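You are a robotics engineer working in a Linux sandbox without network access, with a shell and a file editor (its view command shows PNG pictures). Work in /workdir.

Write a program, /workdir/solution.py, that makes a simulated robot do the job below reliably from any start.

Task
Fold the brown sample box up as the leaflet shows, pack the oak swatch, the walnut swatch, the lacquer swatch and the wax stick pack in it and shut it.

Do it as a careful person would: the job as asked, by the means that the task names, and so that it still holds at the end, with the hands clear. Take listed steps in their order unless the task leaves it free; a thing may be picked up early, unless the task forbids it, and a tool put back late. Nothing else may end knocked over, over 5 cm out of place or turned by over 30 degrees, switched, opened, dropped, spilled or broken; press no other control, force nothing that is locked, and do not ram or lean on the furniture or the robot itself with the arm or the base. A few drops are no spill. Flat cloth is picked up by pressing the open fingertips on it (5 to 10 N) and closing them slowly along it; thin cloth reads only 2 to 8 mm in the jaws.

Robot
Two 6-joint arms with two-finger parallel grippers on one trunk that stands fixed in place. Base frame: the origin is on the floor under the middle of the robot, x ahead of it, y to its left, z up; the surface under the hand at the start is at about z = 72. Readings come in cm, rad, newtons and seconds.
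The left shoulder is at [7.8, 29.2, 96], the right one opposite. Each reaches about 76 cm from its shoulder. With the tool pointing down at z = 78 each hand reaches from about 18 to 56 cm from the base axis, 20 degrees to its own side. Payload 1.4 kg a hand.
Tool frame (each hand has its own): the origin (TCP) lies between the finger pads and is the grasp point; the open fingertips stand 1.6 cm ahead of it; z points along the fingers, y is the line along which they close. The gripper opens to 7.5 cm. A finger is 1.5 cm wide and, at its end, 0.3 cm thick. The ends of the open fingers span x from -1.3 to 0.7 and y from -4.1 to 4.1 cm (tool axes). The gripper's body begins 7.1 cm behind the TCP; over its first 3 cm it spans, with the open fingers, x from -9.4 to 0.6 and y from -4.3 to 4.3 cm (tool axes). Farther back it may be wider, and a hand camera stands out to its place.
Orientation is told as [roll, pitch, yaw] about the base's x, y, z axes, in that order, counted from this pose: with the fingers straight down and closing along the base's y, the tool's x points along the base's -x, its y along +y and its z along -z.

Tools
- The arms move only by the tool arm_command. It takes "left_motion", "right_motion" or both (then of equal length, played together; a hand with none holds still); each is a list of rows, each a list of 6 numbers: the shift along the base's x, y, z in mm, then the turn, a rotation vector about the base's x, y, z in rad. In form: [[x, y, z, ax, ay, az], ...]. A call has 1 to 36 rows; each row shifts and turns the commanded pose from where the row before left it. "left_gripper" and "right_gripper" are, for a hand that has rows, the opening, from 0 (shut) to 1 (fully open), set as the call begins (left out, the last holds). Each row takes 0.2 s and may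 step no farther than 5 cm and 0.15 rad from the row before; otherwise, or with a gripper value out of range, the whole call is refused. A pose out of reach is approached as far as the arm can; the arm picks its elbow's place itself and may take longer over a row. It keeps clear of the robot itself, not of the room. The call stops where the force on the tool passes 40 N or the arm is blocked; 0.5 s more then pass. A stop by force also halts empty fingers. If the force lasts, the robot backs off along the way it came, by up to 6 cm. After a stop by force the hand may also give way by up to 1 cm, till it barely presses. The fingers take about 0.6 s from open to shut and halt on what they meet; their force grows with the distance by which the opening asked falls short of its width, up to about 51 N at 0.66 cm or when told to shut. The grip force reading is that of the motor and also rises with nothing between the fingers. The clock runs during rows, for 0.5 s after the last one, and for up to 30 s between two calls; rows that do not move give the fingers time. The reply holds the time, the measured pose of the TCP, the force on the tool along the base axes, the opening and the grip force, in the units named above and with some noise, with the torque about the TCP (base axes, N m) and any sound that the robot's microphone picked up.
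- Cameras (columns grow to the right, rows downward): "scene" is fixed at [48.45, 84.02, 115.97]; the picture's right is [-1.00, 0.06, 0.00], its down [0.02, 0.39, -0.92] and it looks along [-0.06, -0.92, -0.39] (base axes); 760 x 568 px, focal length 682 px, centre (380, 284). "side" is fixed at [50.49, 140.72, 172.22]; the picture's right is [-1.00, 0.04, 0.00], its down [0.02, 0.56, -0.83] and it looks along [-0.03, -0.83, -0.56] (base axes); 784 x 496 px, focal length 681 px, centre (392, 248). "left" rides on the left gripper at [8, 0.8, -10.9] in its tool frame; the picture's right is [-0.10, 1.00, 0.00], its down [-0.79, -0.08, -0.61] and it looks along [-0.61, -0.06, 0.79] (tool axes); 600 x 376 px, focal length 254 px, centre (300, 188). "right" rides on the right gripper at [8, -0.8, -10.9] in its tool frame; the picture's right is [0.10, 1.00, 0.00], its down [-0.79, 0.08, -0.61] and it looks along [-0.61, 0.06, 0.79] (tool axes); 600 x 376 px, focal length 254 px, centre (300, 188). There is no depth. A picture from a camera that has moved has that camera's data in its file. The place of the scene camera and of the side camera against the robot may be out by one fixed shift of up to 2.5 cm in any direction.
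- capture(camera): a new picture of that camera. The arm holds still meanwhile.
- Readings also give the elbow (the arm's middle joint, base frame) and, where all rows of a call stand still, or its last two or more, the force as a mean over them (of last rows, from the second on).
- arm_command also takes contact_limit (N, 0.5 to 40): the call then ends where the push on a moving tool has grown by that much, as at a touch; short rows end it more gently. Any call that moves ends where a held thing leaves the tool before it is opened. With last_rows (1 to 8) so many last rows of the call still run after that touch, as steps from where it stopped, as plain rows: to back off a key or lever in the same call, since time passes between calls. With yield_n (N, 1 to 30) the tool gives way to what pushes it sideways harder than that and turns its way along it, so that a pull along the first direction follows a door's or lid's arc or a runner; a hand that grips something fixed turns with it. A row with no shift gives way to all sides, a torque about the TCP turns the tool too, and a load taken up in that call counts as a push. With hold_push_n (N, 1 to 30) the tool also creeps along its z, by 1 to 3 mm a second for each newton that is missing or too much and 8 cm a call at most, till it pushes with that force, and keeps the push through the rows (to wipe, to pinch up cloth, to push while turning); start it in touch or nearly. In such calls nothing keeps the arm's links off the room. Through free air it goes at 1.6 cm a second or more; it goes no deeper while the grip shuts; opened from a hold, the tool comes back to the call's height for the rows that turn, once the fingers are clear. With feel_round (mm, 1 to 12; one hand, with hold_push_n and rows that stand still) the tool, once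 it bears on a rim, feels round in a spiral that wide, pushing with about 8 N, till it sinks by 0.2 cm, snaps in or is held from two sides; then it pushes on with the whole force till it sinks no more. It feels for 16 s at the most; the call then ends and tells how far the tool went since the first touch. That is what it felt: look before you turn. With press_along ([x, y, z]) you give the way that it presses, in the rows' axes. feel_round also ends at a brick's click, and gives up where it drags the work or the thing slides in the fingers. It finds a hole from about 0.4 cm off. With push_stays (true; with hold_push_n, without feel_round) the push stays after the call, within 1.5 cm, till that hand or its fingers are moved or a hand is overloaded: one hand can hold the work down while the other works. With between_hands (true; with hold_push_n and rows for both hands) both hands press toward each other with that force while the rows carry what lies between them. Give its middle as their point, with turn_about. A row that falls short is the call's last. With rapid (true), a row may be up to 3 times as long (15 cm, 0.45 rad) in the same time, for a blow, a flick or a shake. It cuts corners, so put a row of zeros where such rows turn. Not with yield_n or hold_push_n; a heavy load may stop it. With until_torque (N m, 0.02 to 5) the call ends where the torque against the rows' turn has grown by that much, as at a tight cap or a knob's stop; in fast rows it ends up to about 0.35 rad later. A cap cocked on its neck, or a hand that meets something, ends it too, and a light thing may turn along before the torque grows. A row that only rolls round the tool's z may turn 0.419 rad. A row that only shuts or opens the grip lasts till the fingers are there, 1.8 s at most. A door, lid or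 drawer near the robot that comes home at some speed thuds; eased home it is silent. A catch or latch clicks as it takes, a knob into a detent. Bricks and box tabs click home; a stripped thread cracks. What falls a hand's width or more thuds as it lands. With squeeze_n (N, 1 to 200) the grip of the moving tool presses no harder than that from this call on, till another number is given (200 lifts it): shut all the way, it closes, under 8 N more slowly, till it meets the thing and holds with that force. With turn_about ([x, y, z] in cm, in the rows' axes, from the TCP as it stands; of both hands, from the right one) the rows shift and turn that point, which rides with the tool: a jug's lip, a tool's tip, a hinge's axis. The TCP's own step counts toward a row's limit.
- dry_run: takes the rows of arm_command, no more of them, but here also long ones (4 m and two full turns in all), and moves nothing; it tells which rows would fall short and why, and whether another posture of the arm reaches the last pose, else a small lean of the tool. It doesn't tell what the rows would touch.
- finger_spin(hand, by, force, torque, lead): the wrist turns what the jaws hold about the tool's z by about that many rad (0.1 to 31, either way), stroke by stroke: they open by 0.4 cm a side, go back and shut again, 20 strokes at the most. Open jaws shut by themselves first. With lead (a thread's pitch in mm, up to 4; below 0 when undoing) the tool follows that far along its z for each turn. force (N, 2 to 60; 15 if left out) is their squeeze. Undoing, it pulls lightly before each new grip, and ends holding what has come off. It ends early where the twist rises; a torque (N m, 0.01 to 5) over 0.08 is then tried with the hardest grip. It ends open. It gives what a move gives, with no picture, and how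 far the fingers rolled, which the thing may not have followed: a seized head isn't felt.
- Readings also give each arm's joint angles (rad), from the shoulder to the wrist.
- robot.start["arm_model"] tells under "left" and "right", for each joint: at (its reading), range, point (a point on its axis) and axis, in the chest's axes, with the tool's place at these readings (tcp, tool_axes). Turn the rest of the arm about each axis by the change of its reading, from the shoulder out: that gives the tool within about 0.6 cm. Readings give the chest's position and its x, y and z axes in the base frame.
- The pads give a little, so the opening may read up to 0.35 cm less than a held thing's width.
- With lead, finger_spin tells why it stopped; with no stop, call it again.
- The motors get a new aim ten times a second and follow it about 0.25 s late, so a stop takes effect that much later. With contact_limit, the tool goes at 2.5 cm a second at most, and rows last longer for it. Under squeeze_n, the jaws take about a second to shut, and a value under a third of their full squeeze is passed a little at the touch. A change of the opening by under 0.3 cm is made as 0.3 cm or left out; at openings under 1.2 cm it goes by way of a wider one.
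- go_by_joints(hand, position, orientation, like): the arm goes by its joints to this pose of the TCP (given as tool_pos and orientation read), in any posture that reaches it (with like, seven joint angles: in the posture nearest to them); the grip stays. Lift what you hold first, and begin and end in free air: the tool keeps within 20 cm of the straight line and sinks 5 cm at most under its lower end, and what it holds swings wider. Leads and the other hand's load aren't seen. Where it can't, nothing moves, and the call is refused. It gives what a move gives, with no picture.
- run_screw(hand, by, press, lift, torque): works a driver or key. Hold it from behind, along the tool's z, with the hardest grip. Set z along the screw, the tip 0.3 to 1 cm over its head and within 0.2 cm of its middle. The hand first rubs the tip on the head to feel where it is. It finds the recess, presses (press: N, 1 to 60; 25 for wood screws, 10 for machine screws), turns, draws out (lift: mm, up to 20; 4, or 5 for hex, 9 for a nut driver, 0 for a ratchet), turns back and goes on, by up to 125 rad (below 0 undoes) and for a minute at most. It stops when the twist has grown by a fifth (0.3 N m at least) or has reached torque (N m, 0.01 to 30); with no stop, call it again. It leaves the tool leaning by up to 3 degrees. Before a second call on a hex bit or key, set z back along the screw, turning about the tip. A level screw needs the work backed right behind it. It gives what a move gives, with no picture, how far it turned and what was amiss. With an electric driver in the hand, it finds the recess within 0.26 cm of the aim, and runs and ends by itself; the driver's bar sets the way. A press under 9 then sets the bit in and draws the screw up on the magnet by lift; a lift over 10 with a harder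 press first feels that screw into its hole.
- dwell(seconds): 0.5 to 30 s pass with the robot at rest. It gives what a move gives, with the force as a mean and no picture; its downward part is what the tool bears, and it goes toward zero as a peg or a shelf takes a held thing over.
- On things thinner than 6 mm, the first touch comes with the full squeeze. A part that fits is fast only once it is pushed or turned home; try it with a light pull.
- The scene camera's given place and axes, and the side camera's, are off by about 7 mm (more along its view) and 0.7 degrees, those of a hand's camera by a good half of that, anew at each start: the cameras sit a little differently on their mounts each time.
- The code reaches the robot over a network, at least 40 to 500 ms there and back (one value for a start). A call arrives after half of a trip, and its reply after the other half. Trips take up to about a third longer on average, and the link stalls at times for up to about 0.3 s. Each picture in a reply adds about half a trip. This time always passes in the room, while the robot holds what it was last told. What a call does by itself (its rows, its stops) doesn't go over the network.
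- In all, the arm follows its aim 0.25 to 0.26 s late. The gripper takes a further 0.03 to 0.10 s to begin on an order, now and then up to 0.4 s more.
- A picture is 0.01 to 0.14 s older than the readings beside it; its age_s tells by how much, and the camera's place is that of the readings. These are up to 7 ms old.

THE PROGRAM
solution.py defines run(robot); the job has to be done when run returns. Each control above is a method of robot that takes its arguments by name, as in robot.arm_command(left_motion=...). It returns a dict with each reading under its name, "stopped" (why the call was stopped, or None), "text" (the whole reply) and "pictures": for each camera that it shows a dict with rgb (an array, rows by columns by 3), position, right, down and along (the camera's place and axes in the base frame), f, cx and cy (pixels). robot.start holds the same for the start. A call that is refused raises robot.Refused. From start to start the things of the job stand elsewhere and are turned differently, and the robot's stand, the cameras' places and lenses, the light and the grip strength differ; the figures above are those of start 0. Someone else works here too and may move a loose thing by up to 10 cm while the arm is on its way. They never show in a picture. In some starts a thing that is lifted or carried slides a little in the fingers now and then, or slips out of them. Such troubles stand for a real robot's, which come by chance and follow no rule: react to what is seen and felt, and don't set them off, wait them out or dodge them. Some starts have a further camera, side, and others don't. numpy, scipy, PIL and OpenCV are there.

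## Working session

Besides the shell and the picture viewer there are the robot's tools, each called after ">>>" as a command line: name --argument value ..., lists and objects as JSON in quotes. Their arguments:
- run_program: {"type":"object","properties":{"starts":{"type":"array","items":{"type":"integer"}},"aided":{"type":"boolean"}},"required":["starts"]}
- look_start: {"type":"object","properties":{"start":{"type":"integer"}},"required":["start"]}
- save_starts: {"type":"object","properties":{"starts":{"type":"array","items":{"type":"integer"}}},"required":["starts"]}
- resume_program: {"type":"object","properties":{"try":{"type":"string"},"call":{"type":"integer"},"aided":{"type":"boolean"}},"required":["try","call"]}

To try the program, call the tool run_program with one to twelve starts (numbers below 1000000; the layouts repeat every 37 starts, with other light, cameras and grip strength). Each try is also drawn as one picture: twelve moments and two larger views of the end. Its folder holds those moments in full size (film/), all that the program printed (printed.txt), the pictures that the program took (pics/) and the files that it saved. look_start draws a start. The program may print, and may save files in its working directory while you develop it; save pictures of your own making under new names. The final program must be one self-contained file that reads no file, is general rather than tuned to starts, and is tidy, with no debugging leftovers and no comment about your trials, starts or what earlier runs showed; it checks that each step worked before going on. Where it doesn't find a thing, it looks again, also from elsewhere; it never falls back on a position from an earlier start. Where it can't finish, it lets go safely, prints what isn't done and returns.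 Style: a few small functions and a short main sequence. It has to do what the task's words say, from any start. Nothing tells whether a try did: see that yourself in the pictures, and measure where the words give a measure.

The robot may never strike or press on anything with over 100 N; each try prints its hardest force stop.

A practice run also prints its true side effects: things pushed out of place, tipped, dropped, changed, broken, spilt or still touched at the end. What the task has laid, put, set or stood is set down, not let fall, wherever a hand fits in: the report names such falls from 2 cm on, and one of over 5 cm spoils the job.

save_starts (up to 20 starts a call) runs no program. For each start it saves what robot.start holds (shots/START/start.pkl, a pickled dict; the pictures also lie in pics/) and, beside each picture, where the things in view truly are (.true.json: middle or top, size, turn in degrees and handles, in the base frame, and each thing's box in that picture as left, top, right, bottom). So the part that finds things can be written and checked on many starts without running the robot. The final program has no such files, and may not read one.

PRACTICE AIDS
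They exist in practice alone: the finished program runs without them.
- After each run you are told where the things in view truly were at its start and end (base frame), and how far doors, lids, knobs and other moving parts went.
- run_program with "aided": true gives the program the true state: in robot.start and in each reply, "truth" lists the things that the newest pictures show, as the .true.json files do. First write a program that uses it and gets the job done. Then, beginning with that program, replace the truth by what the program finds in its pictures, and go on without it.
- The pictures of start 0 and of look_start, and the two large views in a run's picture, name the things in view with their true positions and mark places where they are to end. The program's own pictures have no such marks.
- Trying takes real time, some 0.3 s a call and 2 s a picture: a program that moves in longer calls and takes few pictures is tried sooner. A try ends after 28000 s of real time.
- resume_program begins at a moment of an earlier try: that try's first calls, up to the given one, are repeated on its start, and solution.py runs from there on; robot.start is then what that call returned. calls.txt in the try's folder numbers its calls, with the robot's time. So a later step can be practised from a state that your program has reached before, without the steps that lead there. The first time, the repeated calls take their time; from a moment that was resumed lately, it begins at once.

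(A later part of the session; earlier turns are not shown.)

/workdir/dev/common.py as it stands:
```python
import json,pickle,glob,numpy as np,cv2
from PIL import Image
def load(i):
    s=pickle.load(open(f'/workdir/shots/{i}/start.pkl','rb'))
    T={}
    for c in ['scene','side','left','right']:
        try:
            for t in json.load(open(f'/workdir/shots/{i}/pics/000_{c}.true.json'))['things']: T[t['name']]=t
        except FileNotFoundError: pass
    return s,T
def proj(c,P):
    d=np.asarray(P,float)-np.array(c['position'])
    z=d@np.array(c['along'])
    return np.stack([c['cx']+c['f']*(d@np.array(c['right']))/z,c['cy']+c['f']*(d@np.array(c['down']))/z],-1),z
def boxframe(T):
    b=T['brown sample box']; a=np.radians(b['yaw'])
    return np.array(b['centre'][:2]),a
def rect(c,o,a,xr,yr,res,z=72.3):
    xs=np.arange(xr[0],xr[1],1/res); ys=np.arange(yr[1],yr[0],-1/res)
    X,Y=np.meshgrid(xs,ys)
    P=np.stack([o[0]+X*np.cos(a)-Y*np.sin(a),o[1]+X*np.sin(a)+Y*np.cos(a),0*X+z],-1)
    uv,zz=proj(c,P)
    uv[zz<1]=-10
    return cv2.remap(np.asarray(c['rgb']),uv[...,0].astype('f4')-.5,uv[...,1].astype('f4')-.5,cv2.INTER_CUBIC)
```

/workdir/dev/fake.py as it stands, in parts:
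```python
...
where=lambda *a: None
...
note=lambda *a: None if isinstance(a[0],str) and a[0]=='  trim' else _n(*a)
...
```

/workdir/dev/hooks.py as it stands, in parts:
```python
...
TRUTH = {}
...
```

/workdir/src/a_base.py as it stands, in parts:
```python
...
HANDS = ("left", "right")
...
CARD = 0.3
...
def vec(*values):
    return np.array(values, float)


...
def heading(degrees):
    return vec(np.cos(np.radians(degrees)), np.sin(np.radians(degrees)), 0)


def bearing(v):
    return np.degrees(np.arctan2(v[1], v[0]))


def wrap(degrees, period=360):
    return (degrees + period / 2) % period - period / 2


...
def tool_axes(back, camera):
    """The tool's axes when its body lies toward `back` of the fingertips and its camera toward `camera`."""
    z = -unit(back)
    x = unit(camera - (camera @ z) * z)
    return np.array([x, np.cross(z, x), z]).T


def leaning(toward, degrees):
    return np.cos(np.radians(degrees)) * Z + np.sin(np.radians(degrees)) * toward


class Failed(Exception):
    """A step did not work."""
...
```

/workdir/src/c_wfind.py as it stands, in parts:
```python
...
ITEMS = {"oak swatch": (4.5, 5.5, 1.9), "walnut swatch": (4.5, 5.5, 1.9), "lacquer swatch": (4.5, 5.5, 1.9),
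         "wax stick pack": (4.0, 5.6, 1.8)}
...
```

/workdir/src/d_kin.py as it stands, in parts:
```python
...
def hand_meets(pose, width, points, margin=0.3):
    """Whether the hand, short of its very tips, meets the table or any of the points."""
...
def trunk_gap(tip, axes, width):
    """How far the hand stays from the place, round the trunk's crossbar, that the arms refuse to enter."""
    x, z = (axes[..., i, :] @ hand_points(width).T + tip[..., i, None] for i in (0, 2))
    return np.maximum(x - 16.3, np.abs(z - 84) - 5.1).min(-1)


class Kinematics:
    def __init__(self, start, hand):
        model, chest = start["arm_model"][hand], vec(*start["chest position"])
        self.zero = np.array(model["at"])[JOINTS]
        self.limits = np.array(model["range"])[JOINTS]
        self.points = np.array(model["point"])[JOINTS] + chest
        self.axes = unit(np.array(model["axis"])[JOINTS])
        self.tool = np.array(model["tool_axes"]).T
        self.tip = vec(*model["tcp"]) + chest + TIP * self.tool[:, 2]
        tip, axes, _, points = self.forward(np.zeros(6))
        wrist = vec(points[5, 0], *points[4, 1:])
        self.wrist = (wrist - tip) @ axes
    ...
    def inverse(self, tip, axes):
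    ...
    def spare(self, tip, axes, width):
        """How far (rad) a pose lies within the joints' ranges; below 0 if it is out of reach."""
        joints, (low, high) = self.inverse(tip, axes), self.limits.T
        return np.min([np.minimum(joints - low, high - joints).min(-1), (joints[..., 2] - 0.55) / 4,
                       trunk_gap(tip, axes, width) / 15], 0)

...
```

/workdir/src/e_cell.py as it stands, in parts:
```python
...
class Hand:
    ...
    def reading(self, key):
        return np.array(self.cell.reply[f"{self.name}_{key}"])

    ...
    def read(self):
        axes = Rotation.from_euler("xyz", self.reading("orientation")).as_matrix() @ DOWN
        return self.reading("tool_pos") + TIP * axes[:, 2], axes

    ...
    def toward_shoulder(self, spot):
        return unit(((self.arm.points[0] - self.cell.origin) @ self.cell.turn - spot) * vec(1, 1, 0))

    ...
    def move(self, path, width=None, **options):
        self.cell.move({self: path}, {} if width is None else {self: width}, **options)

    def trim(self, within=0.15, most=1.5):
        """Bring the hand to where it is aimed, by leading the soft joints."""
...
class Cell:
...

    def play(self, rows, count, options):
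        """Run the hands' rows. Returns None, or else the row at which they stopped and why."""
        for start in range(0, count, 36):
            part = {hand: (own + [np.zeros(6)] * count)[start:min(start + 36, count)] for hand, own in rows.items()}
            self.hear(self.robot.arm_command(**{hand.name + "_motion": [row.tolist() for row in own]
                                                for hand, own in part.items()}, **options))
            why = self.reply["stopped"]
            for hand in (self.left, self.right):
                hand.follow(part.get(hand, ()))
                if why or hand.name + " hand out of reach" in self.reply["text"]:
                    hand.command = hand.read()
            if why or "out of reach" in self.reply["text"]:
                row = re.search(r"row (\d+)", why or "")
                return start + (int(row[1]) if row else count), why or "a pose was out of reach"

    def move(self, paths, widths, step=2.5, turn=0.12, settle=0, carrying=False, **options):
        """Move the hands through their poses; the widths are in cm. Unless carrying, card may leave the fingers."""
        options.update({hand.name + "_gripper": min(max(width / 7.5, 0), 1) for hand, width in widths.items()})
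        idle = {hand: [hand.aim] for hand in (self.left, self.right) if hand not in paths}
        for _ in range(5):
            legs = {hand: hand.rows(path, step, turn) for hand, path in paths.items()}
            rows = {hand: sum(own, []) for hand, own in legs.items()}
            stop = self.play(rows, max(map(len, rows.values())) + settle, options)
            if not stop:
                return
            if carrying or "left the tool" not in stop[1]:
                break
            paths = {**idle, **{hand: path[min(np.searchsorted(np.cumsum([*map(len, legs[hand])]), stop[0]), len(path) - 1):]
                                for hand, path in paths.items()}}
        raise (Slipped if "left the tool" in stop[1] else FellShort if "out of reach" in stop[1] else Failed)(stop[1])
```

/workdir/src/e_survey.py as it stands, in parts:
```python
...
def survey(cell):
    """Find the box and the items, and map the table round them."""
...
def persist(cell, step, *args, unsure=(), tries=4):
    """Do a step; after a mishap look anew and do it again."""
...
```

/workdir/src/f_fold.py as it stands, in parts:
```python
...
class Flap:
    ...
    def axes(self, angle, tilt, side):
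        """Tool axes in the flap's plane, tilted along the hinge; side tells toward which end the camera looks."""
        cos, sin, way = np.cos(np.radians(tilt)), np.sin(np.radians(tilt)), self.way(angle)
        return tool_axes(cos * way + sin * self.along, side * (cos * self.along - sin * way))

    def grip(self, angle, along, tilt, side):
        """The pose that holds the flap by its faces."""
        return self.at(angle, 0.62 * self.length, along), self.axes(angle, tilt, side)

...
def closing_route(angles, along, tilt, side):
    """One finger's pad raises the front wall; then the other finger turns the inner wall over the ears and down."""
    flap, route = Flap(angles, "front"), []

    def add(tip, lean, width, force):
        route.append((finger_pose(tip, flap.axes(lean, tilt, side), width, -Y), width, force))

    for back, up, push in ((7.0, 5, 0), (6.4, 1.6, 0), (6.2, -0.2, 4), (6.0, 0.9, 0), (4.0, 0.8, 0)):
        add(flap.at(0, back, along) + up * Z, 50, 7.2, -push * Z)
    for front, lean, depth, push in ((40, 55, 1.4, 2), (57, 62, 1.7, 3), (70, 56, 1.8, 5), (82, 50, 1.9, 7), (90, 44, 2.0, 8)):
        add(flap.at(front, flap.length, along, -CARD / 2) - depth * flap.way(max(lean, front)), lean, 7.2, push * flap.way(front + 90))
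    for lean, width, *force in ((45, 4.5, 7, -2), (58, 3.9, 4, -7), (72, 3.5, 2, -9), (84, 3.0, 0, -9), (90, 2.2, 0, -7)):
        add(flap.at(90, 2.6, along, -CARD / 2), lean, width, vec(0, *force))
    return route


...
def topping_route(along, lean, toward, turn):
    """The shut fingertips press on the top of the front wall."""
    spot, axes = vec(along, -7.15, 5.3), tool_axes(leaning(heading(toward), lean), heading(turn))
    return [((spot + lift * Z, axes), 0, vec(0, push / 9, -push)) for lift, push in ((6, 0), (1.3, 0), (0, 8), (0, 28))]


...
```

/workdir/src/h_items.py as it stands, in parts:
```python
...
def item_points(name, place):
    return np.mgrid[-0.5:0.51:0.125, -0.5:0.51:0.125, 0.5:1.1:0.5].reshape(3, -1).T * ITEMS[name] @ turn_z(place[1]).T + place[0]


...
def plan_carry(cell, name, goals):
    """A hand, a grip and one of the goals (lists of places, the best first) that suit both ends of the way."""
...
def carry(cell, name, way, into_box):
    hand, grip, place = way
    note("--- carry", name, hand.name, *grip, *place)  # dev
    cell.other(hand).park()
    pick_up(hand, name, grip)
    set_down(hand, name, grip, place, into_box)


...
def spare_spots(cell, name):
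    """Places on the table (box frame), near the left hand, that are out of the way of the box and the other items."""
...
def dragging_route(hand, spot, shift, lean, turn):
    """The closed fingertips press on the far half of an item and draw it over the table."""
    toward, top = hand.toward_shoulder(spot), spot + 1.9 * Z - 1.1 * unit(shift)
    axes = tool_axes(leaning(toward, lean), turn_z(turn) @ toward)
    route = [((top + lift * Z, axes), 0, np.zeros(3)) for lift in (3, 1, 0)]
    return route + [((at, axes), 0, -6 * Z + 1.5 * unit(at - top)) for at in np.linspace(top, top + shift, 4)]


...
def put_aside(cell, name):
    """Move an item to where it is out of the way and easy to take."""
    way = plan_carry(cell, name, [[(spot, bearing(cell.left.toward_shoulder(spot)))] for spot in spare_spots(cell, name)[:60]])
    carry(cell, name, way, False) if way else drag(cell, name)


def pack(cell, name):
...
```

```bash
cd /workdir && dev/log
```

```text
--- close front 2 35 1 [0.0,4.0,0.3] 30 35 -45 -6 24 135 90
look 419 r 0.82 off [0.2,0.8,0.2] [3.0,2.5,-0.6] boxerr [-0.0,1.1] -1.7
  holding 420 r tip [-0.1,4.0,0.1] w 0.0 g 41 F [0,1,22]  boxerr [-0.0,1.1] -1.7
look 422 l 0.76 off [-0.2,0.4,0.9] [-1.0,-2.9,1.7] boxerr [-0.0,1.0] -1.7 inner 80/80 front 21/23
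  route 423 l tip [2.2,-11.6,4.0] w 7.17 g 0 F [0,0,1] front=23 boxerr [-0.0,1.0] -1.7
  route 424 l tip [2.6,-11.8,2.7] w 7.12 g 0 F [10,-9,20] front=23 boxerr [-0.0,1.0] -1.7
  felt 0.05 [9.72,-8.94,19.5]
  route 428 l tip [1.5,-9.3,3.6] w 7.17 g 0 F [1,0,1] front=23 inner=80 top=2 boxerr [-0.0,1.0] -1.7
  route 429 l tip [1.3,-7.7,4.4] w 7.18 g 0 F [1,-2,0] front=39 inner=80 top=2 boxerr [-0.0,1.0] -1.7
  route 430 l tip [1.3,-6.2,4.8] w 7.18 g 1 F [1,-2,-1] front=56 inner=80 top=2 boxerr [-0.0,1.0] -1.7
  route 431 l tip [1.3,-5.7,5.3] w 7.21 g 2 F [0,-4,-1] front=64 inner=80 top=2 boxerr [-0.0,1.0] -1.7
  route 432 l tip [1.4,-4.9,6.0] w 7.21 g 2 F [-2,-3,-2] front=87 inner=80 top=2 boxerr [-0.0,1.0] -1.7
  route 433 l tip [1.4,-4.9,6.2] w 7.21 g 2 F [-2,-6,0] front=90 inner=80 top=2 boxerr [-0.0,1.0] -1.7
  route 434 l tip [1.5,-5.8,5.3] w 4.54 g 2 F [-2,-3,0] front=90 inner=80 top=2 boxerr [0.1,1.1] -1.7
  route 435 l tip [2.5,-6.2,3.2] w 3.74 g 3 F [-1,0,2] front=86 inner=124 top=7 boxerr [0.1,1.1] -1.7
  route 436 l tip [3.3,-6.3,1.9] w 3.45 g 1 F [-2,0,1] front=90 inner=143 top=9 boxerr [0.1,1.1] -1.7
STOP 437 stopped in row 3 (left hand): the held thing left the tool; the commanded pose is now the measured one
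STOP 438 stopped in row 4 (left hand): the held thing left the tool; the commanded pose is now the measured one
STOP 439 stopped in row 3 (left hand): the held thing left the tool; the commanded pose is now the measured one
STOP 440 stopped in row 3 (left hand): the held thing left the tool; the commanded pose is now the measured one
  route 441 l tip [3.0,-6.5,1.7] w 3.0 g 2 F [-1,2,3] front=90 inner=148 top=14 boxerr [0.0,1.3] -1.7
STOP 442 stopped in row 2 (left hand): the held thing left the tool; the commanded pose is now the measured one
  route 443 l tip [3.0,-7.0,1.7] w 2.22 g 2 F [-1,1,0] front=90 inner=160 top=31 boxerr [0.1,1.1] -2.7
  route 445 l tip [2.8,-7.0,1.8] w 2.22 g 2 F [1,2,-3] front=90 inner=160 top=31 boxerr [0.1,1.1] -2.7
  soft 446 l tip [2.9,-7.2,1.8] w 1.57 g 8 F [1,0,0] front=91 inner=168 top=41 boxerr [0.1,1.1] -2.7
  down 447 l tip [3.2,-7.7,1.0] w 1.11 g 12 F [1,0,13] front=91 inner=176 top=54 boxerr [0.1,1.1] -2.7
look 450 r 0.79 off [0.1,0.6,-0.2] [3.0,3.4,-0.5] boxerr [0.2,1.0] -2.7 inner 175/176
  route 454 r tip [-5.8,-6.8,5.0] w 0.0 g 41 F [-3,0,7] front=90 inner=176 top=56 boxerr [0.2,1.0] -2.7
  route 455 r tip [-5.8,-6.3,4.4] w 0.0 g 41 F [0,-1,25] front=90 inner=178 top=69 boxerr [0.2,1.0] -2.7
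  route 456 l tip [2.1,-7.9,2.4] w 2.29 g 0 F [0,0,0] front=90 inner=178 top=69 boxerr [0.2,1.0] -2.7
  soft 457 l tip [1.8,-7.6,2.8] w 0.96 g 17 F [-1,0,0] front=90 inner=178 top=69 boxerr [0.3,0.9] -3.7
  down 458 l tip [2.1,-7.8,2.5] w 0.94 g 17 F [3,-1,21] front=90 inner=178 top=69 boxerr [0.3,0.9] -3.7
TXT 459 heard: click, click
  route 460 l tip [2.1,-8.4,2.4] w 4.04 g 0 F [0,1,-1] front=91 inner=180 top=93 boxerr [0.3,0.9] -3.7
look 464 l 0.67 off [-0.2,0.2,0.3] [-1.7,-2.0,1.7] boxerr [0.5,1.2] -3.4
END sideR=90 sideL=90 fearR=90 fearL=90 front=89 inner=179 top=91
```

```bash
cd /workdir && sed -i 's/(6.2, -0.2, 4), (6.0, 0.9, 0)/(6.2, -0.1, 2), (6.0, 0.9, 0)/; s|vec(0, push / 9, -push)|vec(0, push / 14, -push)|' src/f_fold.py && cat src/h_items.py src/c_wfind.py
```

```text
# ---- The items; a grip is (quarter turn from the item's x axis toward which the hand leans, lean, camera side) ----

GRIPS = [(turn, lean, side) for lean, side in ((12, 1), (22, 1), (0, 1), (30, 1), (36, 1), (42, 1), (12, -1), (22, -1))
         for turn in (90, 270, 0, 180)]
PLACES_IN_BOX = [vec(x, y, CARD) for y in (3.3, -2.6) for x in (-3.2, 3.2)]


def gripping(place, grip, lift=0.0):
    """The pose that holds an item which lies at this place, or this far above it."""
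    (spot, yaw), (turn, lean, side) = place, grip
    toward = heading(yaw + turn)
    return spot + (0.35 + lean / 120 + lift) * Z - lean / 60 * toward, tool_axes(leaning(toward, lean), side * toward)


def held_width(name, grip):
    return ITEMS[name][grip[0] % 180 == 0]


def item_points(name, place):
    return np.mgrid[-0.5:0.51:0.125, -0.5:0.51:0.125, 0.5:1.1:0.5].reshape(3, -1).T * ITEMS[name] @ turn_z(place[1]).T + place[0]


def can_work_at(hand, place, grip, width, solid):
    path = [gripping(place, grip, lift) for lift in (0, 3, 7)]
    return hand.reaches(path, width) and not any(hand_meets(pose, width, solid, 0.2) for pose in path)


def plan_carry(cell, name, goals):
    """A hand, a grip and one of the goals (lists of places, the best first) that suit both ends of the way."""
    solid = np.concatenate([card_points(cell.angles, ["floor"])] + [item_points(*packed) for packed in cell.packed.items()]
                           + [item_points(other, cell.item(other)) for other in cell.items if other != name])
    solid = solid[solid[:, 2] > 0.6]
    with cell.table.ignoring_items():
        ways = [(hand, grip) for grip, hand in product(GRIPS, (cell.left, cell.right)) if can_work_at(hand, cell.item(name), grip, 7.5, solid)]
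        for goal, (hand, grip) in product(goals, ways):
            for spot, toward in goal:
                if can_work_at(hand, (spot, toward - grip[0]), grip, min(held_width(name, grip) + 1.1, 7.5), solid):
                    return hand, grip, (spot, toward - grip[0])


def sight_item(hand, name, reach):
    """Look for an item near where it was. Returns its place, with the height that the hand's readings give it."""
    cell = hand.cell
    spot, yaw = cell.item(name)
    found = find_item([hand.view()], cell.angles, name, spot, reach, 0.5)
    note("  sight", cell.robot.n, name, found and (found[0] - spot).round(1), found and wrap(found[1] - yaw, 180))  # dev
    if not found:
        raise Lost(f"the {name} is not where it was")
    found = found[0], yaw + wrap(found[1] - yaw, 180)
    cell.note_item(name, found)
    if np.linalg.norm((found[0] - spot)[:2]) > 3.5 or abs(found[1] - yaw) > 15:
        raise Moved(f"the {name} was moved")
    return found


def close_in(hand, name, pose_at, width):
    """Bring the hand near its pose at an item, looking twice on the way. Returns the item's place."""
    def backed(place, back, up):
        tip, axes = pose_at(place)
        return tip - back * axes[:, 2] + up * Z, axes

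    hand.travel(backed(hand.cell.item(name), 4.5, 3), width)
    spot, yaw = sight_item(hand, name, 14)
    hand.move([backed((spot * vec(1, 1, 0.6), yaw), 2, 1.8)], step=1.5)
    hand.trim(0.3)
    spot, yaw = sight_item(hand, name, 6)
    return spot * vec(1, 1, 0.8), yaw


def pick_up(hand, name, grip):
    place = close_in(hand, name, partial(gripping, grip=grip), 7.5)
    hand.move([gripping(place, grip, 1.8)], step=0.8)
    hand.trim(0.2)
    hand.move([gripping(place, grip, -0.1)], step=0.5, settle=1)
    hand.move([hand.aim], 0, squeeze_n=11, settle=7)
    where(hand, "picked", "-")  # dev
    if abs(hand.width - held_width(name, grip) + 0.1) > 0.45:
        raise Failed(f"the fingers missed the {name}")
    hand.cell.note_item(name, None)
    hand.move([gripping(place, grip, 4)], step=1, carrying=True)


def set_down(hand, name, grip, place, into_box):
    """Lower the held item to a place; in the box's back row, slide it on toward the back to make room."""
    width = held_width(name, grip)
    hand.travel(gripping(place, grip, 7 if into_box else 4), load=True)
    if into_box:
        with suppress(Lost):
            hand.look(0.3)
        for lift in (5.5, 2.8):
            hand.move([gripping(place, grip, lift)], step=0.8, carrying=True)
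            hand.trim(0.25)
        hand.move([gripping(place, grip, 0.6)], step=0.5, settle=1, carrying=True)
        place = place[0] + 1.3 * Y * (place[0][1] > 0), place[1]
    hand.move([gripping(place, grip, 0.6), gripping(place, grip, -0.5)], step=0.4, settle=1, carrying=True)
    where(hand, "set", "-")  # dev
    if hand.width < width - 0.8:
        raise Slipped(f"the {name} left the fingers")
    hand.move([gripping(place, grip, -0.1)], min(width + 1.1, 7.5), settle=2, squeeze_n=200)
    if into_box:
        hand.cell.packed[name] = place[0] - 0.3 * Y * (place[0][1] > 0), place[1]
    else:
        hand.cell.note_item(name, place)
    tip, axes = hand.aim
    hand.move([(tip + 2.5 * Z - 0.8 * Y * into_box, axes), (tip + 7 * Z - 1.3 * Y * into_box, axes)], step=1.2)


def carry(cell, name, way, into_box):
    hand, grip, place = way
    note("--- carry", name, hand.name, *grip, *place)  # dev
    cell.other(hand).park()
    pick_up(hand, name, grip)
    set_down(hand, name, grip, place, into_box)


def plan_pack(cell, name):
    free = [spot for spot in PLACES_IN_BOX if all(np.linalg.norm(spot - other) > 3.5 for other, _ in cell.packed.values())]
    return plan_carry(cell, name, [[(spot + shift, toward) for shift in (0, 0.3 * Y, -0.3 * X * np.sign(spot[0])) for toward in (-90, 90, 0, 180)] for spot in free])


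def spare_spots(cell, name):
    """Places on the table (box frame), near the left hand, that are out of the way of the box and the other items."""
    table, spots = cell.table, Table.GRID[::3, ::3].reshape(-1, 3) + TABLE * Z
    taken = np.concatenate([work_area(cell)] + [[spot] for other, (spot, _) in cell.items.items() if other != name] + [[-99 * Z]])
    room = cdist(spots[:, :2], taken[:, :2]) - np.r_[np.full(len(work_area(cell)), 7), np.full(len(taken) - len(work_area(cell)), 10)]
    good = (room.min(1) > 0) & (table.free[table.cells(spots)] > 5) & (table.clear[table.cells(spots)] > 7) & (spots[:, 0] > 30)
    reach = np.linalg.norm((spots - cell.left.arm.points[0])[:, :2], axis=1)
    order = np.argsort(np.abs(reach - 47) + 0.2 * np.linalg.norm(spots - cell.items[name][0], axis=1))
    return (spots[order[(good & (reach < 62))[order]]] - cell.origin) @ cell.turn


def dragging_route(hand, spot, shift, lean, turn):
    """The closed fingertips press on the far half of an item and draw it over the table."""
    toward, top = hand.toward_shoulder(spot), spot + 1.9 * Z - 1.1 * unit(shift)
    axes = tool_axes(leaning(toward, lean), turn_z(turn) @ toward)
    route = [((top + lift * Z, axes), 0, np.zeros(3)) for lift in (3, 1, 0)]
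    return route + [((at, axes), 0, -6 * Z + 1.5 * unit(at - top)) for at in np.linspace(top, top + shift, 4)]


def plan_drag(cell, name):
    spot = cell.item(name)[0]
    others = np.array([cell.item(other)[0] for other in cell.items if other != name] + [99 * Z])
    for lean, hand, swing, turn in product((52, 45), (cell.left, cell.right), (0, -25, 25, -50, 50), (90, -90, 70, -70)):
        shift = 11 * turn_z(swing) @ hand.toward_shoulder(spot)
        way = np.linspace(spot, spot + shift, 6)[1:]
        if (cell.table.free[cell.table.cells(cell.in_base(way))].min() > 4 and cdist(way, others).min() > 7
                and cdist(way, card_points(cell.angles)).min() > 4 and can_follow(hand, dragging_route(hand, spot, shift, lean, turn))):
            return hand, (shift, lean, turn)
    raise Failed(f"the {name} is out of reach")


def drag(cell, name):
    """Draw an item that lies too far off toward a hand."""
    with cell.table.ignoring_items():
        hand, how = plan_drag(cell, name)
    note("--- drag", name, hand.name, *how)  # dev
    cell.other(hand).park()
    spot, yaw = close_in(hand, name, lambda place: dragging_route(hand, place[0], *how)[2][0], 0)
    route = dragging_route(hand, spot, *how)
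    hand.move([route[1][0]], step=0.8)
    hand.trim(0.3)
    for part in route[2:]:
        with suppress(Failed):
            follow(hand, [part], "-", step=0.7)
    hand.move([hand.pose, (hand.pose[0] + 2 * Z, hand.pose[1])], step=1.5)
    cell.note_item(name, (spot + how[0], yaw))
    hand.back_off(5, 7.5)
    with suppress(Moved):
        sight_item(hand, name, 16)


def put_aside(cell, name):
    """Move an item to where it is out of the way and easy to take."""
    way = plan_carry(cell, name, [[(spot, bearing(cell.left.toward_shoulder(spot)))] for spot in spare_spots(cell, name)[:60]])
    carry(cell, name, way, False) if way else drag(cell, name)


def pack(cell, name):
    if name not in cell.items:
        raise Lost(f"the {name} is not to be seen")
    for _ in range(4):
        way = plan_pack(cell, name)
        if way:
            return carry(cell, name, way, True)
        put_aside(cell, name)
    raise Failed(f"the {name} cannot be brought into the box")


def work_area(cell):
    """Points (base frame) that the card covers now or will cover while it is folded."""
    walls = card_points({**cell.angles, **SQUARE})[::7]
    return np.concatenate([cell.in_base(card_points(cell.angles)[::7])] + [walls @ turn_z(yaw).T + vec(*spot, TABLE) for spot, yaw in STATIONS])


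# ---- Finding things on the table; the views' frame has its z = 0 on the table ----

ITEMS = {"oak swatch": (4.5, 5.5, 1.9), "walnut swatch": (4.5, 5.5, 1.9), "lacquer swatch": (4.5, 5.5, 1.9),
         "wax stick pack": (4.0, 5.6, 1.8)}
CORNERS = np.array(list(product((-0.5, 0.5), (-0.5, 0.5), (0, 1))))


def plane(middle, reach, step, z=0.0):
    """A square grid of points round a place."""
    ticks = np.arange(-int(reach / step), int(reach / step) + 1) * step
    return np.stack(np.meshgrid(ticks + middle[0], ticks + middle[1], [z], indexing="ij"), -1)[:, :, 0]


def disc(radius):
    return (np.linalg.norm(plane((0, 0), radius, 1), axis=2) <= radius).astype(np.uint8)


def card_stencil(points, eye):
    """What the card covers of the table, on a 1 cm grid, as seen from the eye."""
    shadow = eye + (points - eye) * (eye[2] / np.maximum(eye[2] - points[:, 2], 5))[:, None]
    cells = np.clip(np.round(shadow[:, :2]).astype(int) + 40, 0, 80)
    stencil = np.zeros((81, 81), np.uint8)
    stencil[cells[:, 0], cells[:, 1]] = 1
    return cv2.morphologyEx(stencil, cv2.MORPH_CLOSE, np.ones((2, 2)), anchor=(0, 0))


def search_box(views, angles, reach, yaws):
    """The places and headings, the best first, at which the card covers what is brown and leaves the table free."""
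    grid, points, found = plane((0, 0), reach + 40, 1), card_points(angles), []
    evidence = [view.flat(view.shares["card"] - view.shares["table"], grid).astype(np.float32) for view in views]
    for yaw in yaws:
        score = 0
        for view, seen in zip(views, evidence):
            stencil = card_stencil(points @ turn_z(yaw).T, view.eye)
            score = score + cv2.matchTemplate(seen, (2.0 * stencil - cv2.dilate(stencil, disc(3))).astype(np.float32), cv2.TM_CCORR)
        found.append((score.max(), vec(*np.unravel_index(score.argmax(), score.shape), reach) - reach, yaw))
    return [way[1:] for way in sorted(found, key=lambda way: -way[0])]


def fitted_share(counts):
    good, total = np.sum(list(counts.values()), 0)
    return good / (total + 10)


def register(view, angles, reach, swing, unsure=()):
    """Search round the view's frame for the box, and move the view into the box's true frame."""
    spot, yaw = search_box([view], angles, reach, np.arange(-swing, swing + 1, 4))[0]
    view.enter(spot, turn_z(yaw))
    return fit_view(view, angles, np.zeros(3), vec(2, 2, 1.5, 3, 3, 4), {}, (16, 10, 6, 4, 3), unsure)


def item_signs(view, name, grid):
    """How clearly, at each point of a 0.5 cm grid, a patch of the item's colour stands free on the table."""
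    def mean(image, kernel):
        return cv2.filter2D(view.flat(image, grid).astype(np.float32), -1, kernel / kernel.sum())

    signs = mean(view.shares[name], disc(4)) * mean(view.shares["table"], disc(11) - np.pad(disc(8), 3))
    return signs * (0.3 + 0.7 * ramp(mean(ramp(view.tints[1], 0.05, 0.12), disc(7)), 0, 0.04)) if "wax" in name else signs


def item_outline(view, name, spot, yaw):
    return cv2.convexHull(view.pixels(CORNERS * ITEMS[name] @ turn_z(yaw).T + spot).astype(np.float32))[:, 0]


def fit_item(view, name, spot, hidden, rise=0.6):
    """The item's foot and heading that best fill its patch in the picture, and how well they do."""
    box = view.pixels(CORNERS * vec(11, 11, 2) + spot)
    (left, top), (right, bottom) = np.clip([box.min(0), box.max(0) + 2], 0, view.rgb.shape[1::-1]).astype(int)
    if min(right - left, bottom - top) < 8:
        return spot, 0, 0
    window = np.s_[top:bottom, left:right]
    warmth, green, shade = (tint[window] for tint in view.tints)
    table = np.abs(warmth) < 0.05
    warmth, glare = warmth - np.median(np.r_[0, warmth[table]]), ramp(shade - np.median(np.r_[0, shade[table]]), 0.04, 0.16)
    if "wax" in name:
        own = np.maximum(ramp(warmth, 0.01, 0.07) * ramp(warmth, 0.4, 0.3), ramp(green, 0.04, 0.1))
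    elif "lacquer" in name:
        own = np.maximum(ramp(warmth, -0.05, -0.33), 0.65 * glare * ramp(warmth, 0.04, 0.01))
    else:
        own = np.maximum(ramp(warmth, 0.05, 0.33), ramp(shade, -0.5, -0.9) * ("walnut" in name))
    scale = view.f / np.linalg.norm(spot - view.eye)
    own = cv2.morphologyEx((own * ~hidden[window]).astype(np.float32), cv2.MORPH_CLOSE, disc(int(0.5 * scale)))
    gain = (2 * own - 1) * ~hidden[window]
    rows, columns = np.mgrid[window] + 0.5

    def cover(pose):
        outline = item_outline(view, name, pose[:3], 20 * pose[3])
        along = unit(np.roll(outline, -1, 0) - outline)
        depth = np.min([(rows - y) * dx - (columns - x) * dy for (x, y), (dx, dy) in zip(outline, along)], 0)
        return ramp(depth, -1, 1)

    def cost(pose):
        return -(cover(pose) * gain).sum() / scale ** 2 + 0.5 * (pose[2] / rise) ** 2

    starts = sorted((vec(*spot, yaw / 20) for yaw in range(0, 180, 15)), key=cost)
    other = min((start for start in starts if abs(wrap(20 * (start[3] - starts[0][3]), 180)) > 50), key=cost)
    best = min((minimize(cost, start, method="Nelder-Mead", options=dict(initial_simplex=start + np.r_[np.zeros((1, 4)), 0.5 * np.eye(4)], xatol=0.02, fatol=0.02))
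                for start in (starts[0], other)), key=lambda result: result.fun)
    return best.x[:3], 20 * best.x[3], (cover(best.x) * gain).sum() / cv2.contourArea(item_outline(view, name, best.x[:3], 20 * best.x[3]))


def robot_parts(view):
    """The pixels of the black parts that reach into the picture from below."""
    _, labels = cv2.connectedComponents((view.tints[2] < -1.05).astype(np.uint8))
    return cv2.dilate(np.isin(labels, labels[-1][labels[-1] > 0]).astype(np.uint8), disc(3))


def hidden_parts(view, angles):
    """The pixels in which the card or the robot's black parts stand."""
    card = np.zeros(view.rgb.shape[:2], np.uint8)
    for name, (turn, shift) in panel_frames(angles).items():
        outline = np.c_[PANELS[name][3], np.full(len(PANELS[name][3]), CARD)] @ turn.T + shift
        if ((outline - view.eye) @ view.axes[:, 2]).min() > 1:
            cv2.fillPoly(card, [view.pixels(outline).astype(np.int32)], 1)
    return cv2.dilate(card, disc(3)) | robot_parts(view) > 0


def find_item(views, angles, name, middle, reach, rise=0.15):
    """The item's foot and heading, from the view that shows it best; None if none does."""
    grid = plane(middle, reach, 0.5, 1.5)
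    signs = np.array([item_signs(view, name, grid) for view in views])
    total = sum(cv2.dilate(sign, disc(2)) + 0.3 * sign for sign in signs) - 0.004 * np.linalg.norm(grid - middle, axis=2)
    best, found = np.unravel_index(total.argmax(), total.shape), []
    for view, sign in zip(views, signs):
        sign = sign * (np.linalg.norm(grid - grid[best], axis=2) < 2)
        if sign.max() > 0.3:
            spot, yaw, fill = fit_item(view, name, grid[np.unravel_index(sign.argmax(), sign.shape)] * vec(1, 1, 0), hidden_parts(view, angles), rise)
            if fill > 0.25:
                found.append((sign.max() * fill * (view.f / np.linalg.norm(spot - view.eye)) ** 0.3, spot, yaw))
    return max(found, key=lambda way: way[0])[1:] if found else None


def find_box(views, angles, reach, yaws, unsure=()):
    """The box's place and heading in the views' frame, and those views that show it, moved into the box's frame."""
    ways, found = search_box(views, angles, reach, yaws), []
    for spot, yaw in [ways[0]] + [way for way in ways if abs(wrap(way[1] - ways[0][1])) > 90][:1]:
        moved = [copy(view).enter(spot, turn_z(yaw)) for view in views]
        shares = np.array([fitted_share(register(view, angles, 5, 8, unsure)) for view in moved])
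        found.append((shares.sum(), [(old, new) for old, new, share in zip(views, moved, shares) if share > max(0.4, shares.max() - 0.35)], yaw))
    _, pairs, yaw = max(found, key=lambda way: way[0])
    if not pairs:
        raise Failed("the box was not found")
    yaw += np.median([wrap(bearing(old.axes @ new.axes[0]) - yaw) for old, new in pairs])
    return np.median([old.eye - turn_z(yaw) @ new.eye for old, new in pairs], 0) * vec(1, 1, 0), yaw, [new for _, new in pairs]


class Table:
    """A map, in the base frame, of where the table top is free and where something stands on it."""
    GRID = plane((45, 0), 75, 1)

    def __init__(self):
        self.free = self.clear = self.heights = self.fixed = np.zeros(self.GRID.shape[:2])

    def measure(self, views, origin, turn, covered):
        """Make the map from views in the box's frame; the table counts as free under the covered points."""
        grid = (self.GRID - origin * vec(1, 1, 0)) @ turn
        votes = 0
        for view in views:
            shown = view.flat(1.0 - robot_parts(view), grid) > 0.9
            votes = votes + shown * (ramp(view.flat(view.shares["table"], grid), 0.3, 0.7) - 0.4)
        seen = cv2.morphologyEx((votes > 0.05).astype(np.uint8), cv2.MORPH_OPEN, disc(1))
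        cells = self.cells(covered @ turn.T + origin)
        seen = cv2.morphologyEx(seen | cv2.dilate(self.marked(cells), disc(1)), cv2.MORPH_CLOSE, disc(2))
        labels = cv2.connectedComponents(seen)[1]
        seen = labels == labels[self.cells(origin)]
        taken = ~seen & (np.cumsum(seen, 0) > 12)
        self.free = distance_transform_edt(seen)
        self.clear = distance_transform_edt(~taken) - distance_transform_edt(taken)
        self.fixed = np.clip(6 * (1.5 - self.clear), 0, 28)

    def lay_out(self, spots):
        """Enter the items that lie at these spots."""
        self.heights = np.max([self.fixed] + [2.8 * (np.linalg.norm((self.GRID - spot)[..., :2], axis=2) < 4.2) for spot in spots], 0)

    @contextmanager
    def ignoring_items(self):
        heights, self.heights = self.heights, self.fixed
        try:
            yield
        finally:
            self.heights = heights

    def meets(self, points):
        """Which of these points lie in something that stands on the table."""
        heights = self.heights[self.cells(points)]
        return (heights > 0) & (points[..., 2] < TABLE + heights)

    def cells(self, points):
        cells = np.clip(np.round(points[..., :2] - self.GRID[0, 0, :2]).astype(int), 0, len(self.GRID) - 1)
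        return cells[..., 0], cells[..., 1]

    def marked(self, cells):
        marks = np.zeros(self.GRID.shape[:2], np.uint8)
        marks[cells] = 1
        return marks


def fit_close(view, angles, tip, slid, unsure):
    """Fit a hand camera's view, and the unsure hinges, to the box. Returns the share of the edges that was found."""
    spread = vec(0.5 + slid, 0.5 + slid, 0.5, 2, 2, 3 + 2 * slid)
    vague = [name for name in unsure if unsure[name] > 5]
    fit_view(view, angles, tip, spread, {}, (24, 16, 10, 6), vague)
    for name in vague:
        scan_hinge([view], angles, name, unsure[name])
    return fitted_share(fit_view(view, angles, tip, spread / 2, dict.fromkeys(unsure, 6), (8, 6, 4, 3)))
```

```bash
cd /workdir && cat dev/dbg.py && cat > dev/far.py <<'E'
exec(open('/workdir/dev/dbg.py').read())
def pose(spot,yaw,turn,lean,short):
    toward=heading(yaw+turn)
    return spot+(0.35+lean/120)*Z+(short-lean/60)*toward,tool_axes(leaning(toward,lean),toward)
for st in range(37):
    S,T=load(st); K={h:Kinematics(S,h) for h in HANDS}
    for n in ITEMS:
        spot,yaw=vec(*T[n]['centre'][:2],72),T[n]['yaw']; out=[]
        for opts in ([(0,0,l) for l in (12,22,30,36,42)],[(0,0,48)],[(0,2.2,48)],[(14,1.4,48),(-14,1.4,48)],[(28,.7,48),(-28,.7,48)],[(0,2.4,51),(14,1.6,51),(-14,1.6,51)]):
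            best=-1
            for (sk,sh,l),t,h in product(opts,(0,90,180,270),HANDS):
                tip,ax=pose(spot,yaw,t+sk,l,sh); j=K[h].inverse(tip,ax); lo,hi=K[h].limits.T
                if np.minimum(j-lo,hi-j)[[0,1,3,4,5]].min()>0.04 and trunk_gap(tip,ax,7.5)>.6: best=max(best,j[2])
            out.append(best)
        if out[0]<1.0: print(st,n[:3],spot[:2],'r %.1f'%min(np.linalg.norm((spot-K[h].points[0])[:2]) for h in HANDS),np.round(out,2))
print(K['left'].limits, np.arctan2(*K['left'].links[2]))
E
python3 dev/far.py
```

```text
import sys; sys.path.insert(0,'/workdir/dev')
from common import *
import glob
for f in sorted(glob.glob('/workdir/src/[a-y]_*.py')): exec(compile(open(f).read(),f,'exec'))
def draw(v,angles,sc=1):
    im=cv2.resize(v.rgb,None,fx=sc,fy=sc,interpolation=cv2.INTER_CUBIC)
    panel,points,at,normal,off,found=match_edges(v,angles,4)
    for a,o,f in zip(at,off,found): cv2.circle(im,(int(a[0]*sc),int(a[1]*sc)),1,(0,255,0) if f and abs(o)<1.6 else (255,0,0),-1)
    return im
def grid(ims,cols,fn='/tmp/m.png'):
    h=max(i.shape[0] for i in ims);w=max(i.shape[1] for i in ims)
    W=np.zeros((h*((len(ims)+cols-1)//cols),w*cols,3),'u1')
    for k,i in enumerate(ims): W[h*(k//cols):h*(k//cols)+i.shape[0],w*(k%cols):w*(k%cols)+i.shape[1]]=i
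    Image.fromarray(W).save(fn)
def readpose(r,h): return vec(*r[h+'_tool_pos']),Rotation.from_euler('xyz',r[h+'_orientation']).as_matrix()@DOWN
np.set_printoptions(precision=2,suppress=True,linewidth=200)
2 wax [69.   4.1] r 68.1 [0.24 0.24 0.67 0.77 0.71 0.92]
3 wal [67.7  2.5] r 67.6 [0.24 0.24 0.68 0.75 0.79 0.9 ]
3 wax [74.2 13.6] r 70.1 [0.24 0.24 0.35 0.34 0.24 0.67]
4 oak [67.3 16.9] r 62.7 [0.59 0.85 1.01 1.19 1.25 1.27]
4 wal [76.  13.6] r 71.9 [0.24 0.24 0.24 0.24 0.24 0.45]
4 lac [65.3  1.6] r 65.7 [0.63 0.93 1.15 1.06 0.88 1.24]
8 wal [70.4  5.6] r 68.9 [0.24 0.24 0.24 0.48 0.54 0.72]
9 wax [64.5 -3.8] r 64.1 [0.81 1.04 1.22 1.22 1.14 1.31]
10 wax [66.4 11.2] r 63.3 [0.85 1.06 1.23 1.27 1.23 1.36]
12 oak [77.6 22.1] r 72.0 [0.24 0.24 0.24 0.24 0.24 0.24]
14 wal [70.9  6.3] r 69.1 [0.24 0.24 0.65 0.65 0.42 0.83]
14 wax [60.4  2.1] r 61.2 [0.97 1.16 1.34 1.3  1.36 1.42]
15 wax [74.2 14.2] r 70.0 [0.24 0.24 0.24 0.24 0.24 0.41]
17 lac [75.2 20.5] r 69.8 [0.24 0.24 0.5  0.48 0.24 0.73]
17 wax [66.4  8.3] r 64.2 [0.24 0.74 0.94 1.1  1.14 1.2 ]
18 wal [68.5 11.1] r 65.3 [0.24 0.68 0.91 1.04 1.05 1.14]
19 lac [68.1  7.2] r 66.1 [0.24 0.59 0.87 0.98 0.97 1.09]
22 wax [65.   3.3] r 64.7 [0.24 0.69 0.91 1.06 1.1  1.16]
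23 wax [65.8 -6. ] r 64.4 [0.82 1.05 1.24 1.19 1.06 1.33]
26 lac [61.7 -5.4] r 60.9 [0.84 1.01 1.13 1.31 1.38 1.38]
26 wax [68.8  4.9] r 67.6 [0.24 0.31 0.79 0.85 0.78 0.99]
31 oak [68.4 17.9] r 63.5 [0.65 0.91 1.08 1.2  1.21 1.28]
34 wal [72.6 20.4] r 67.3 [0.24 0.24 0.73 0.85 0.84 0.98]
34 lac [65.1 -4.2] r 64.5 [0.57 0.87 1.06 1.15 1.13 1.24]
34 wax [71.1  5.6] r 69.5 [0.24 0.24 0.24 0.24 0.24 0.45]
35 oak [72.1 26.6] r 66.2 [0.48 0.85 1.08 1.04 0.89 1.18]
35 wal [69.8 10.8] r 66.6 [0.24 0.78 1.03 0.99 0.85 1.13]
[[-2.58  3.02]
 [-1.54  2.06]
 [ 0.03  3.05]
 [-1.54  1.54]
 [ 0.03  3.11]
 [-2.06  2.06]] -0.24012876123584773
```

```bash
cd /workdir && python3 - <<'E'
s=open('src/h_items.py').read()
s=s.replace(s[:s.index("def item_points(")],'''# ---- The items ----
# A grip is (turn from the item's x axis toward which the hand leans, lean, camera side, shift toward the near end).

GRIPS = [(turn, lean, side, 0) for lean, side in ((12, 1), (22, 1), (0, 1), (30, 1), (36, 1), (42, 1), (12, -1), (22, -1))
         for turn in (90, 270, 0, 180)]
FAR_GRIPS = [(turn + sign * skew, lean, 1, short) for lean, skew, short in (
    (46, 0, 1.2), (46, 14, 1.2), (48, 0, 2.1), (48, 26, 0.8), (51, 0, 2.3), (51, 14, 1.8), (53, 0, 2.6), (53, 16, 2.3))
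    for turn in (90, 270, 0, 180) for sign in ((1, -1) if skew else (1,))]
PLACES_IN_BOX = [vec(x, y, CARD) for y in (3.3, -2.6) for x in (-3.2, 3.2)]


def gripping(place, grip, lift=0.0):
    """The pose that holds an item which lies at this place, or this far above it."""
    (spot, yaw), (turn, lean, side, short) = place, grip
    toward = heading(yaw + turn)
    height = 0.35 + lean / 120 + max(lean - 48, 0) / 9
    return spot + (height + lift) * Z + (short - lean / 60) * toward, tool_axes(leaning(toward, lean), side * toward)


def held_width(name, grip):
    return ITEMS[name][abs(wrap(grip[0], 180)) < 45]


''')
s=s.replace("not any(hand_meets(pose, width, solid, 0.2) for pose in path)","not any(hand_meets(pose, width, solid, 0.2 if grip[1] < 48 else -0.2) for pose in path)")
s=s.replace("def plan_carry(cell, name, goals):","def plan_carry(cell, name, goals, grips=GRIPS):").replace("product(GRIPS, (cell.left","product(grips, (cell.left")
s=s.replace('''    hand.move([gripping(place, grip, 1.8)], step=0.8)
    hand.trim(0.2)
    hand.move([gripping(place, grip, -0.1)], step=0.5, settle=1)
    hand.move([hand.aim], 0, squeeze_n=11, settle=7)
    where(hand, "picked", "-")  # dev
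    if abs(hand.width - held_width(name, grip) + 0.1) > 0.45:''','''    with suppress(FellShort):
        hand.move([gripping(place, grip, 1.8)], step=0.8)
        hand.trim(0.2)
    with suppress(FellShort):
        hand.move([gripping(place, grip, -0.1)], step=0.5, settle=1)
    hand.move([hand.aim], 0, squeeze_n=11, settle=7)
    where(hand, "picked", "-")  # dev
    note("  miss", hand.pose[0] - gripping(place, grip)[0], hand.reading("joint angles")[3])  # dev
    if not -0.55 < hand.width - held_width(name, grip) < 0.35 + abs(wrap(grip[0], 90)) / 16:''')
s=s.replace('''    hand.move([gripping(place, grip, 4)], step=1, carrying=True)
''','''    tip, axes = gripping(place, grip, 4)
    hand.move([(tip - grip[3] * axes[:, 2], axes)], step=1, carrying=True)
''')
s=s.replace("hand.move([gripping(place, grip, -0.1)], min(width + 1.1, 7.5), settle=2, squeeze_n=200)","hand.move([gripping(place, grip, -0.1)], width + 1.1 if into_box else 7.5, settle=2, squeeze_n=200)")
s=s.replace("min(held_width(name, grip) + 1.1, 7.5), solid):","held_width(name, grip) + 1.1 if spot[2] > 0.1 else 7.5, solid):")
old=s[s.index("def dragging_route("):s.index("def pack(")]
new='''def put_aside(cell, name):
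    """Move an item to where it is out of the way and easy to take; a far one is taken by its near end."""
    goals = [[(spot * vec(1, 1, 0), bearing(cell.left.toward_shoulder(spot)))] for spot in spare_spots(cell, name)[:60]]
    for grips, bend in ((GRIPS, 0.55), (FAR_GRIPS, 0.7), (FAR_GRIPS, 0.5), (FAR_GRIPS, 0.3), (FAR_GRIPS, 0.1)):
        with cell.stretching(bend):
            way = plan_carry(cell, name, goals, grips)
        if way:
            with cell.stretching(0.1):
                return carry(cell, name, way, False)
    raise Failed(f"the {name} is out of reach")


'''
s=s.replace(old,new)
open('src/h_items.py','w').write(s)
s=open('src/d_kin.py').read()
s=s.replace("(joints[..., 2] - 0.55) / 4","(joints[..., 2] - self.least_bend) / 4").replace('''class Kinematics:
''','''class Kinematics:
    least_bend = 0.55

''')
open('src/d_kin.py','w').write(s)
s=open('src/e_cell.py').read()
s=s.replace('''    def play(self''','''    @contextmanager
    def stretching(self, bend):
        """Let the elbows straighten up to this bend for a while."""
        self.left.arm.least_bend = self.right.arm.least_bend = bend
        try:
            yield
        finally:
            self.left.arm.least_bend = self.right.arm.least_bend = Kinematics.least_bend

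    def play(self''')
s=s.replace('''FellShort if "out of reach" in stop[1] else Failed''','''FellShort if re.search("out of reach|blocked", stop[1]) else Failed''')
open('src/e_cell.py','w').write(s)
E
cat > dev/x18.py <<'E'
def job(robot):
    cell=Cell(robot); L,R=cell.left,cell.right
    survey(cell)
    name=max(cell.items,key=lambda n:min(np.linalg.norm((cell.items[n][0]-h.arm.points[0])[:2]) for h in (L,R)))
    for n in list(cell.items):
        if n!=name and np.linalg.norm(cell.items[n][0]-cell.items[name][0])<18 and 0: persist(cell,put_aside,n,tries=1)
    persist(cell,put_aside,name,tries=2)
    note('RESULT',name,cell.items[name][0],TRUTH[name]['centre'])
E
for s in 12 4 15 34 3 17 8 14; do echo "== $s"; python3 dev/fake.py dev/x18.py $s | grep -v -e '^END' -e '^$' -e items -e miss| cut -c1-150 | tail -4; done
```

```text
== 12
    if h+'_gripper' in kw: r[h+'_gripper_width']=max(7.5*kw[h+'_gripper'],s.held if kw.get('squeeze_n')==11 else 4.5 if kw.get('squeeze_n',200)==21 el
                                                                          ^^^^^^
AttributeError: 'Fake' object has no attribute 'held'
0.4s
== 4
    return step(cell, *args)
    raise Failed(f"the {name} is out of reach")
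Failed: the walnut swatch is out of reach
0.4s
== 15
    if h+'_gripper' in kw: r[h+'_gripper_width']=max(7.5*kw[h+'_gripper'],s.held if kw.get('squeeze_n')==11 else 4.5 if kw.get('squeeze_n',200)==21 el
                                                                          ^^^^^^
AttributeError: 'Fake' object has no attribute 'held'
0.4s
== 34
    if h+'_gripper' in kw: r[h+'_gripper_width']=max(7.5*kw[h+'_gripper'],s.held if kw.get('squeeze_n')==11 else 4.5 if kw.get('squeeze_n',200)==21 el
                                                                          ^^^^^^
AttributeError: 'Fake' object has no attribute 'held'
0.3s
== 3
    if h+'_gripper' in kw: r[h+'_gripper_width']=max(7.5*kw[h+'_gripper'],s.held if kw.get('squeeze_n')==11 else 4.5 if kw.get('squeeze_n',200)==21 el
                                                                          ^^^^^^
AttributeError: 'Fake' object has no attribute 'held'
0.3s
== 17
    return step(cell, *args)
    raise Failed(f"the {name} is out of reach")
Failed: the lacquer swatch is out of reach
0.4s
== 8
    if h+'_gripper' in kw: r[h+'_gripper_width']=max(7.5*kw[h+'_gripper'],s.held if kw.get('squeeze_n')==11 else 4.5 if kw.get('squeeze_n',200)==21 el
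                                                                          ^^^^^^
AttributeError: 'Fake' object has no attribute 'held'
0.3s
== 14
    if h+'_gripper' in kw: r[h+'_gripper_width']=max(7.5*kw[h+'_gripper'],s.held if kw.get('squeeze_n')==11 else 4.5 if kw.get('squeeze_n',200)==21 el
                                                                          ^^^^^^
AttributeError: 'Fake' object has no attribute 'held'
0.3s
```

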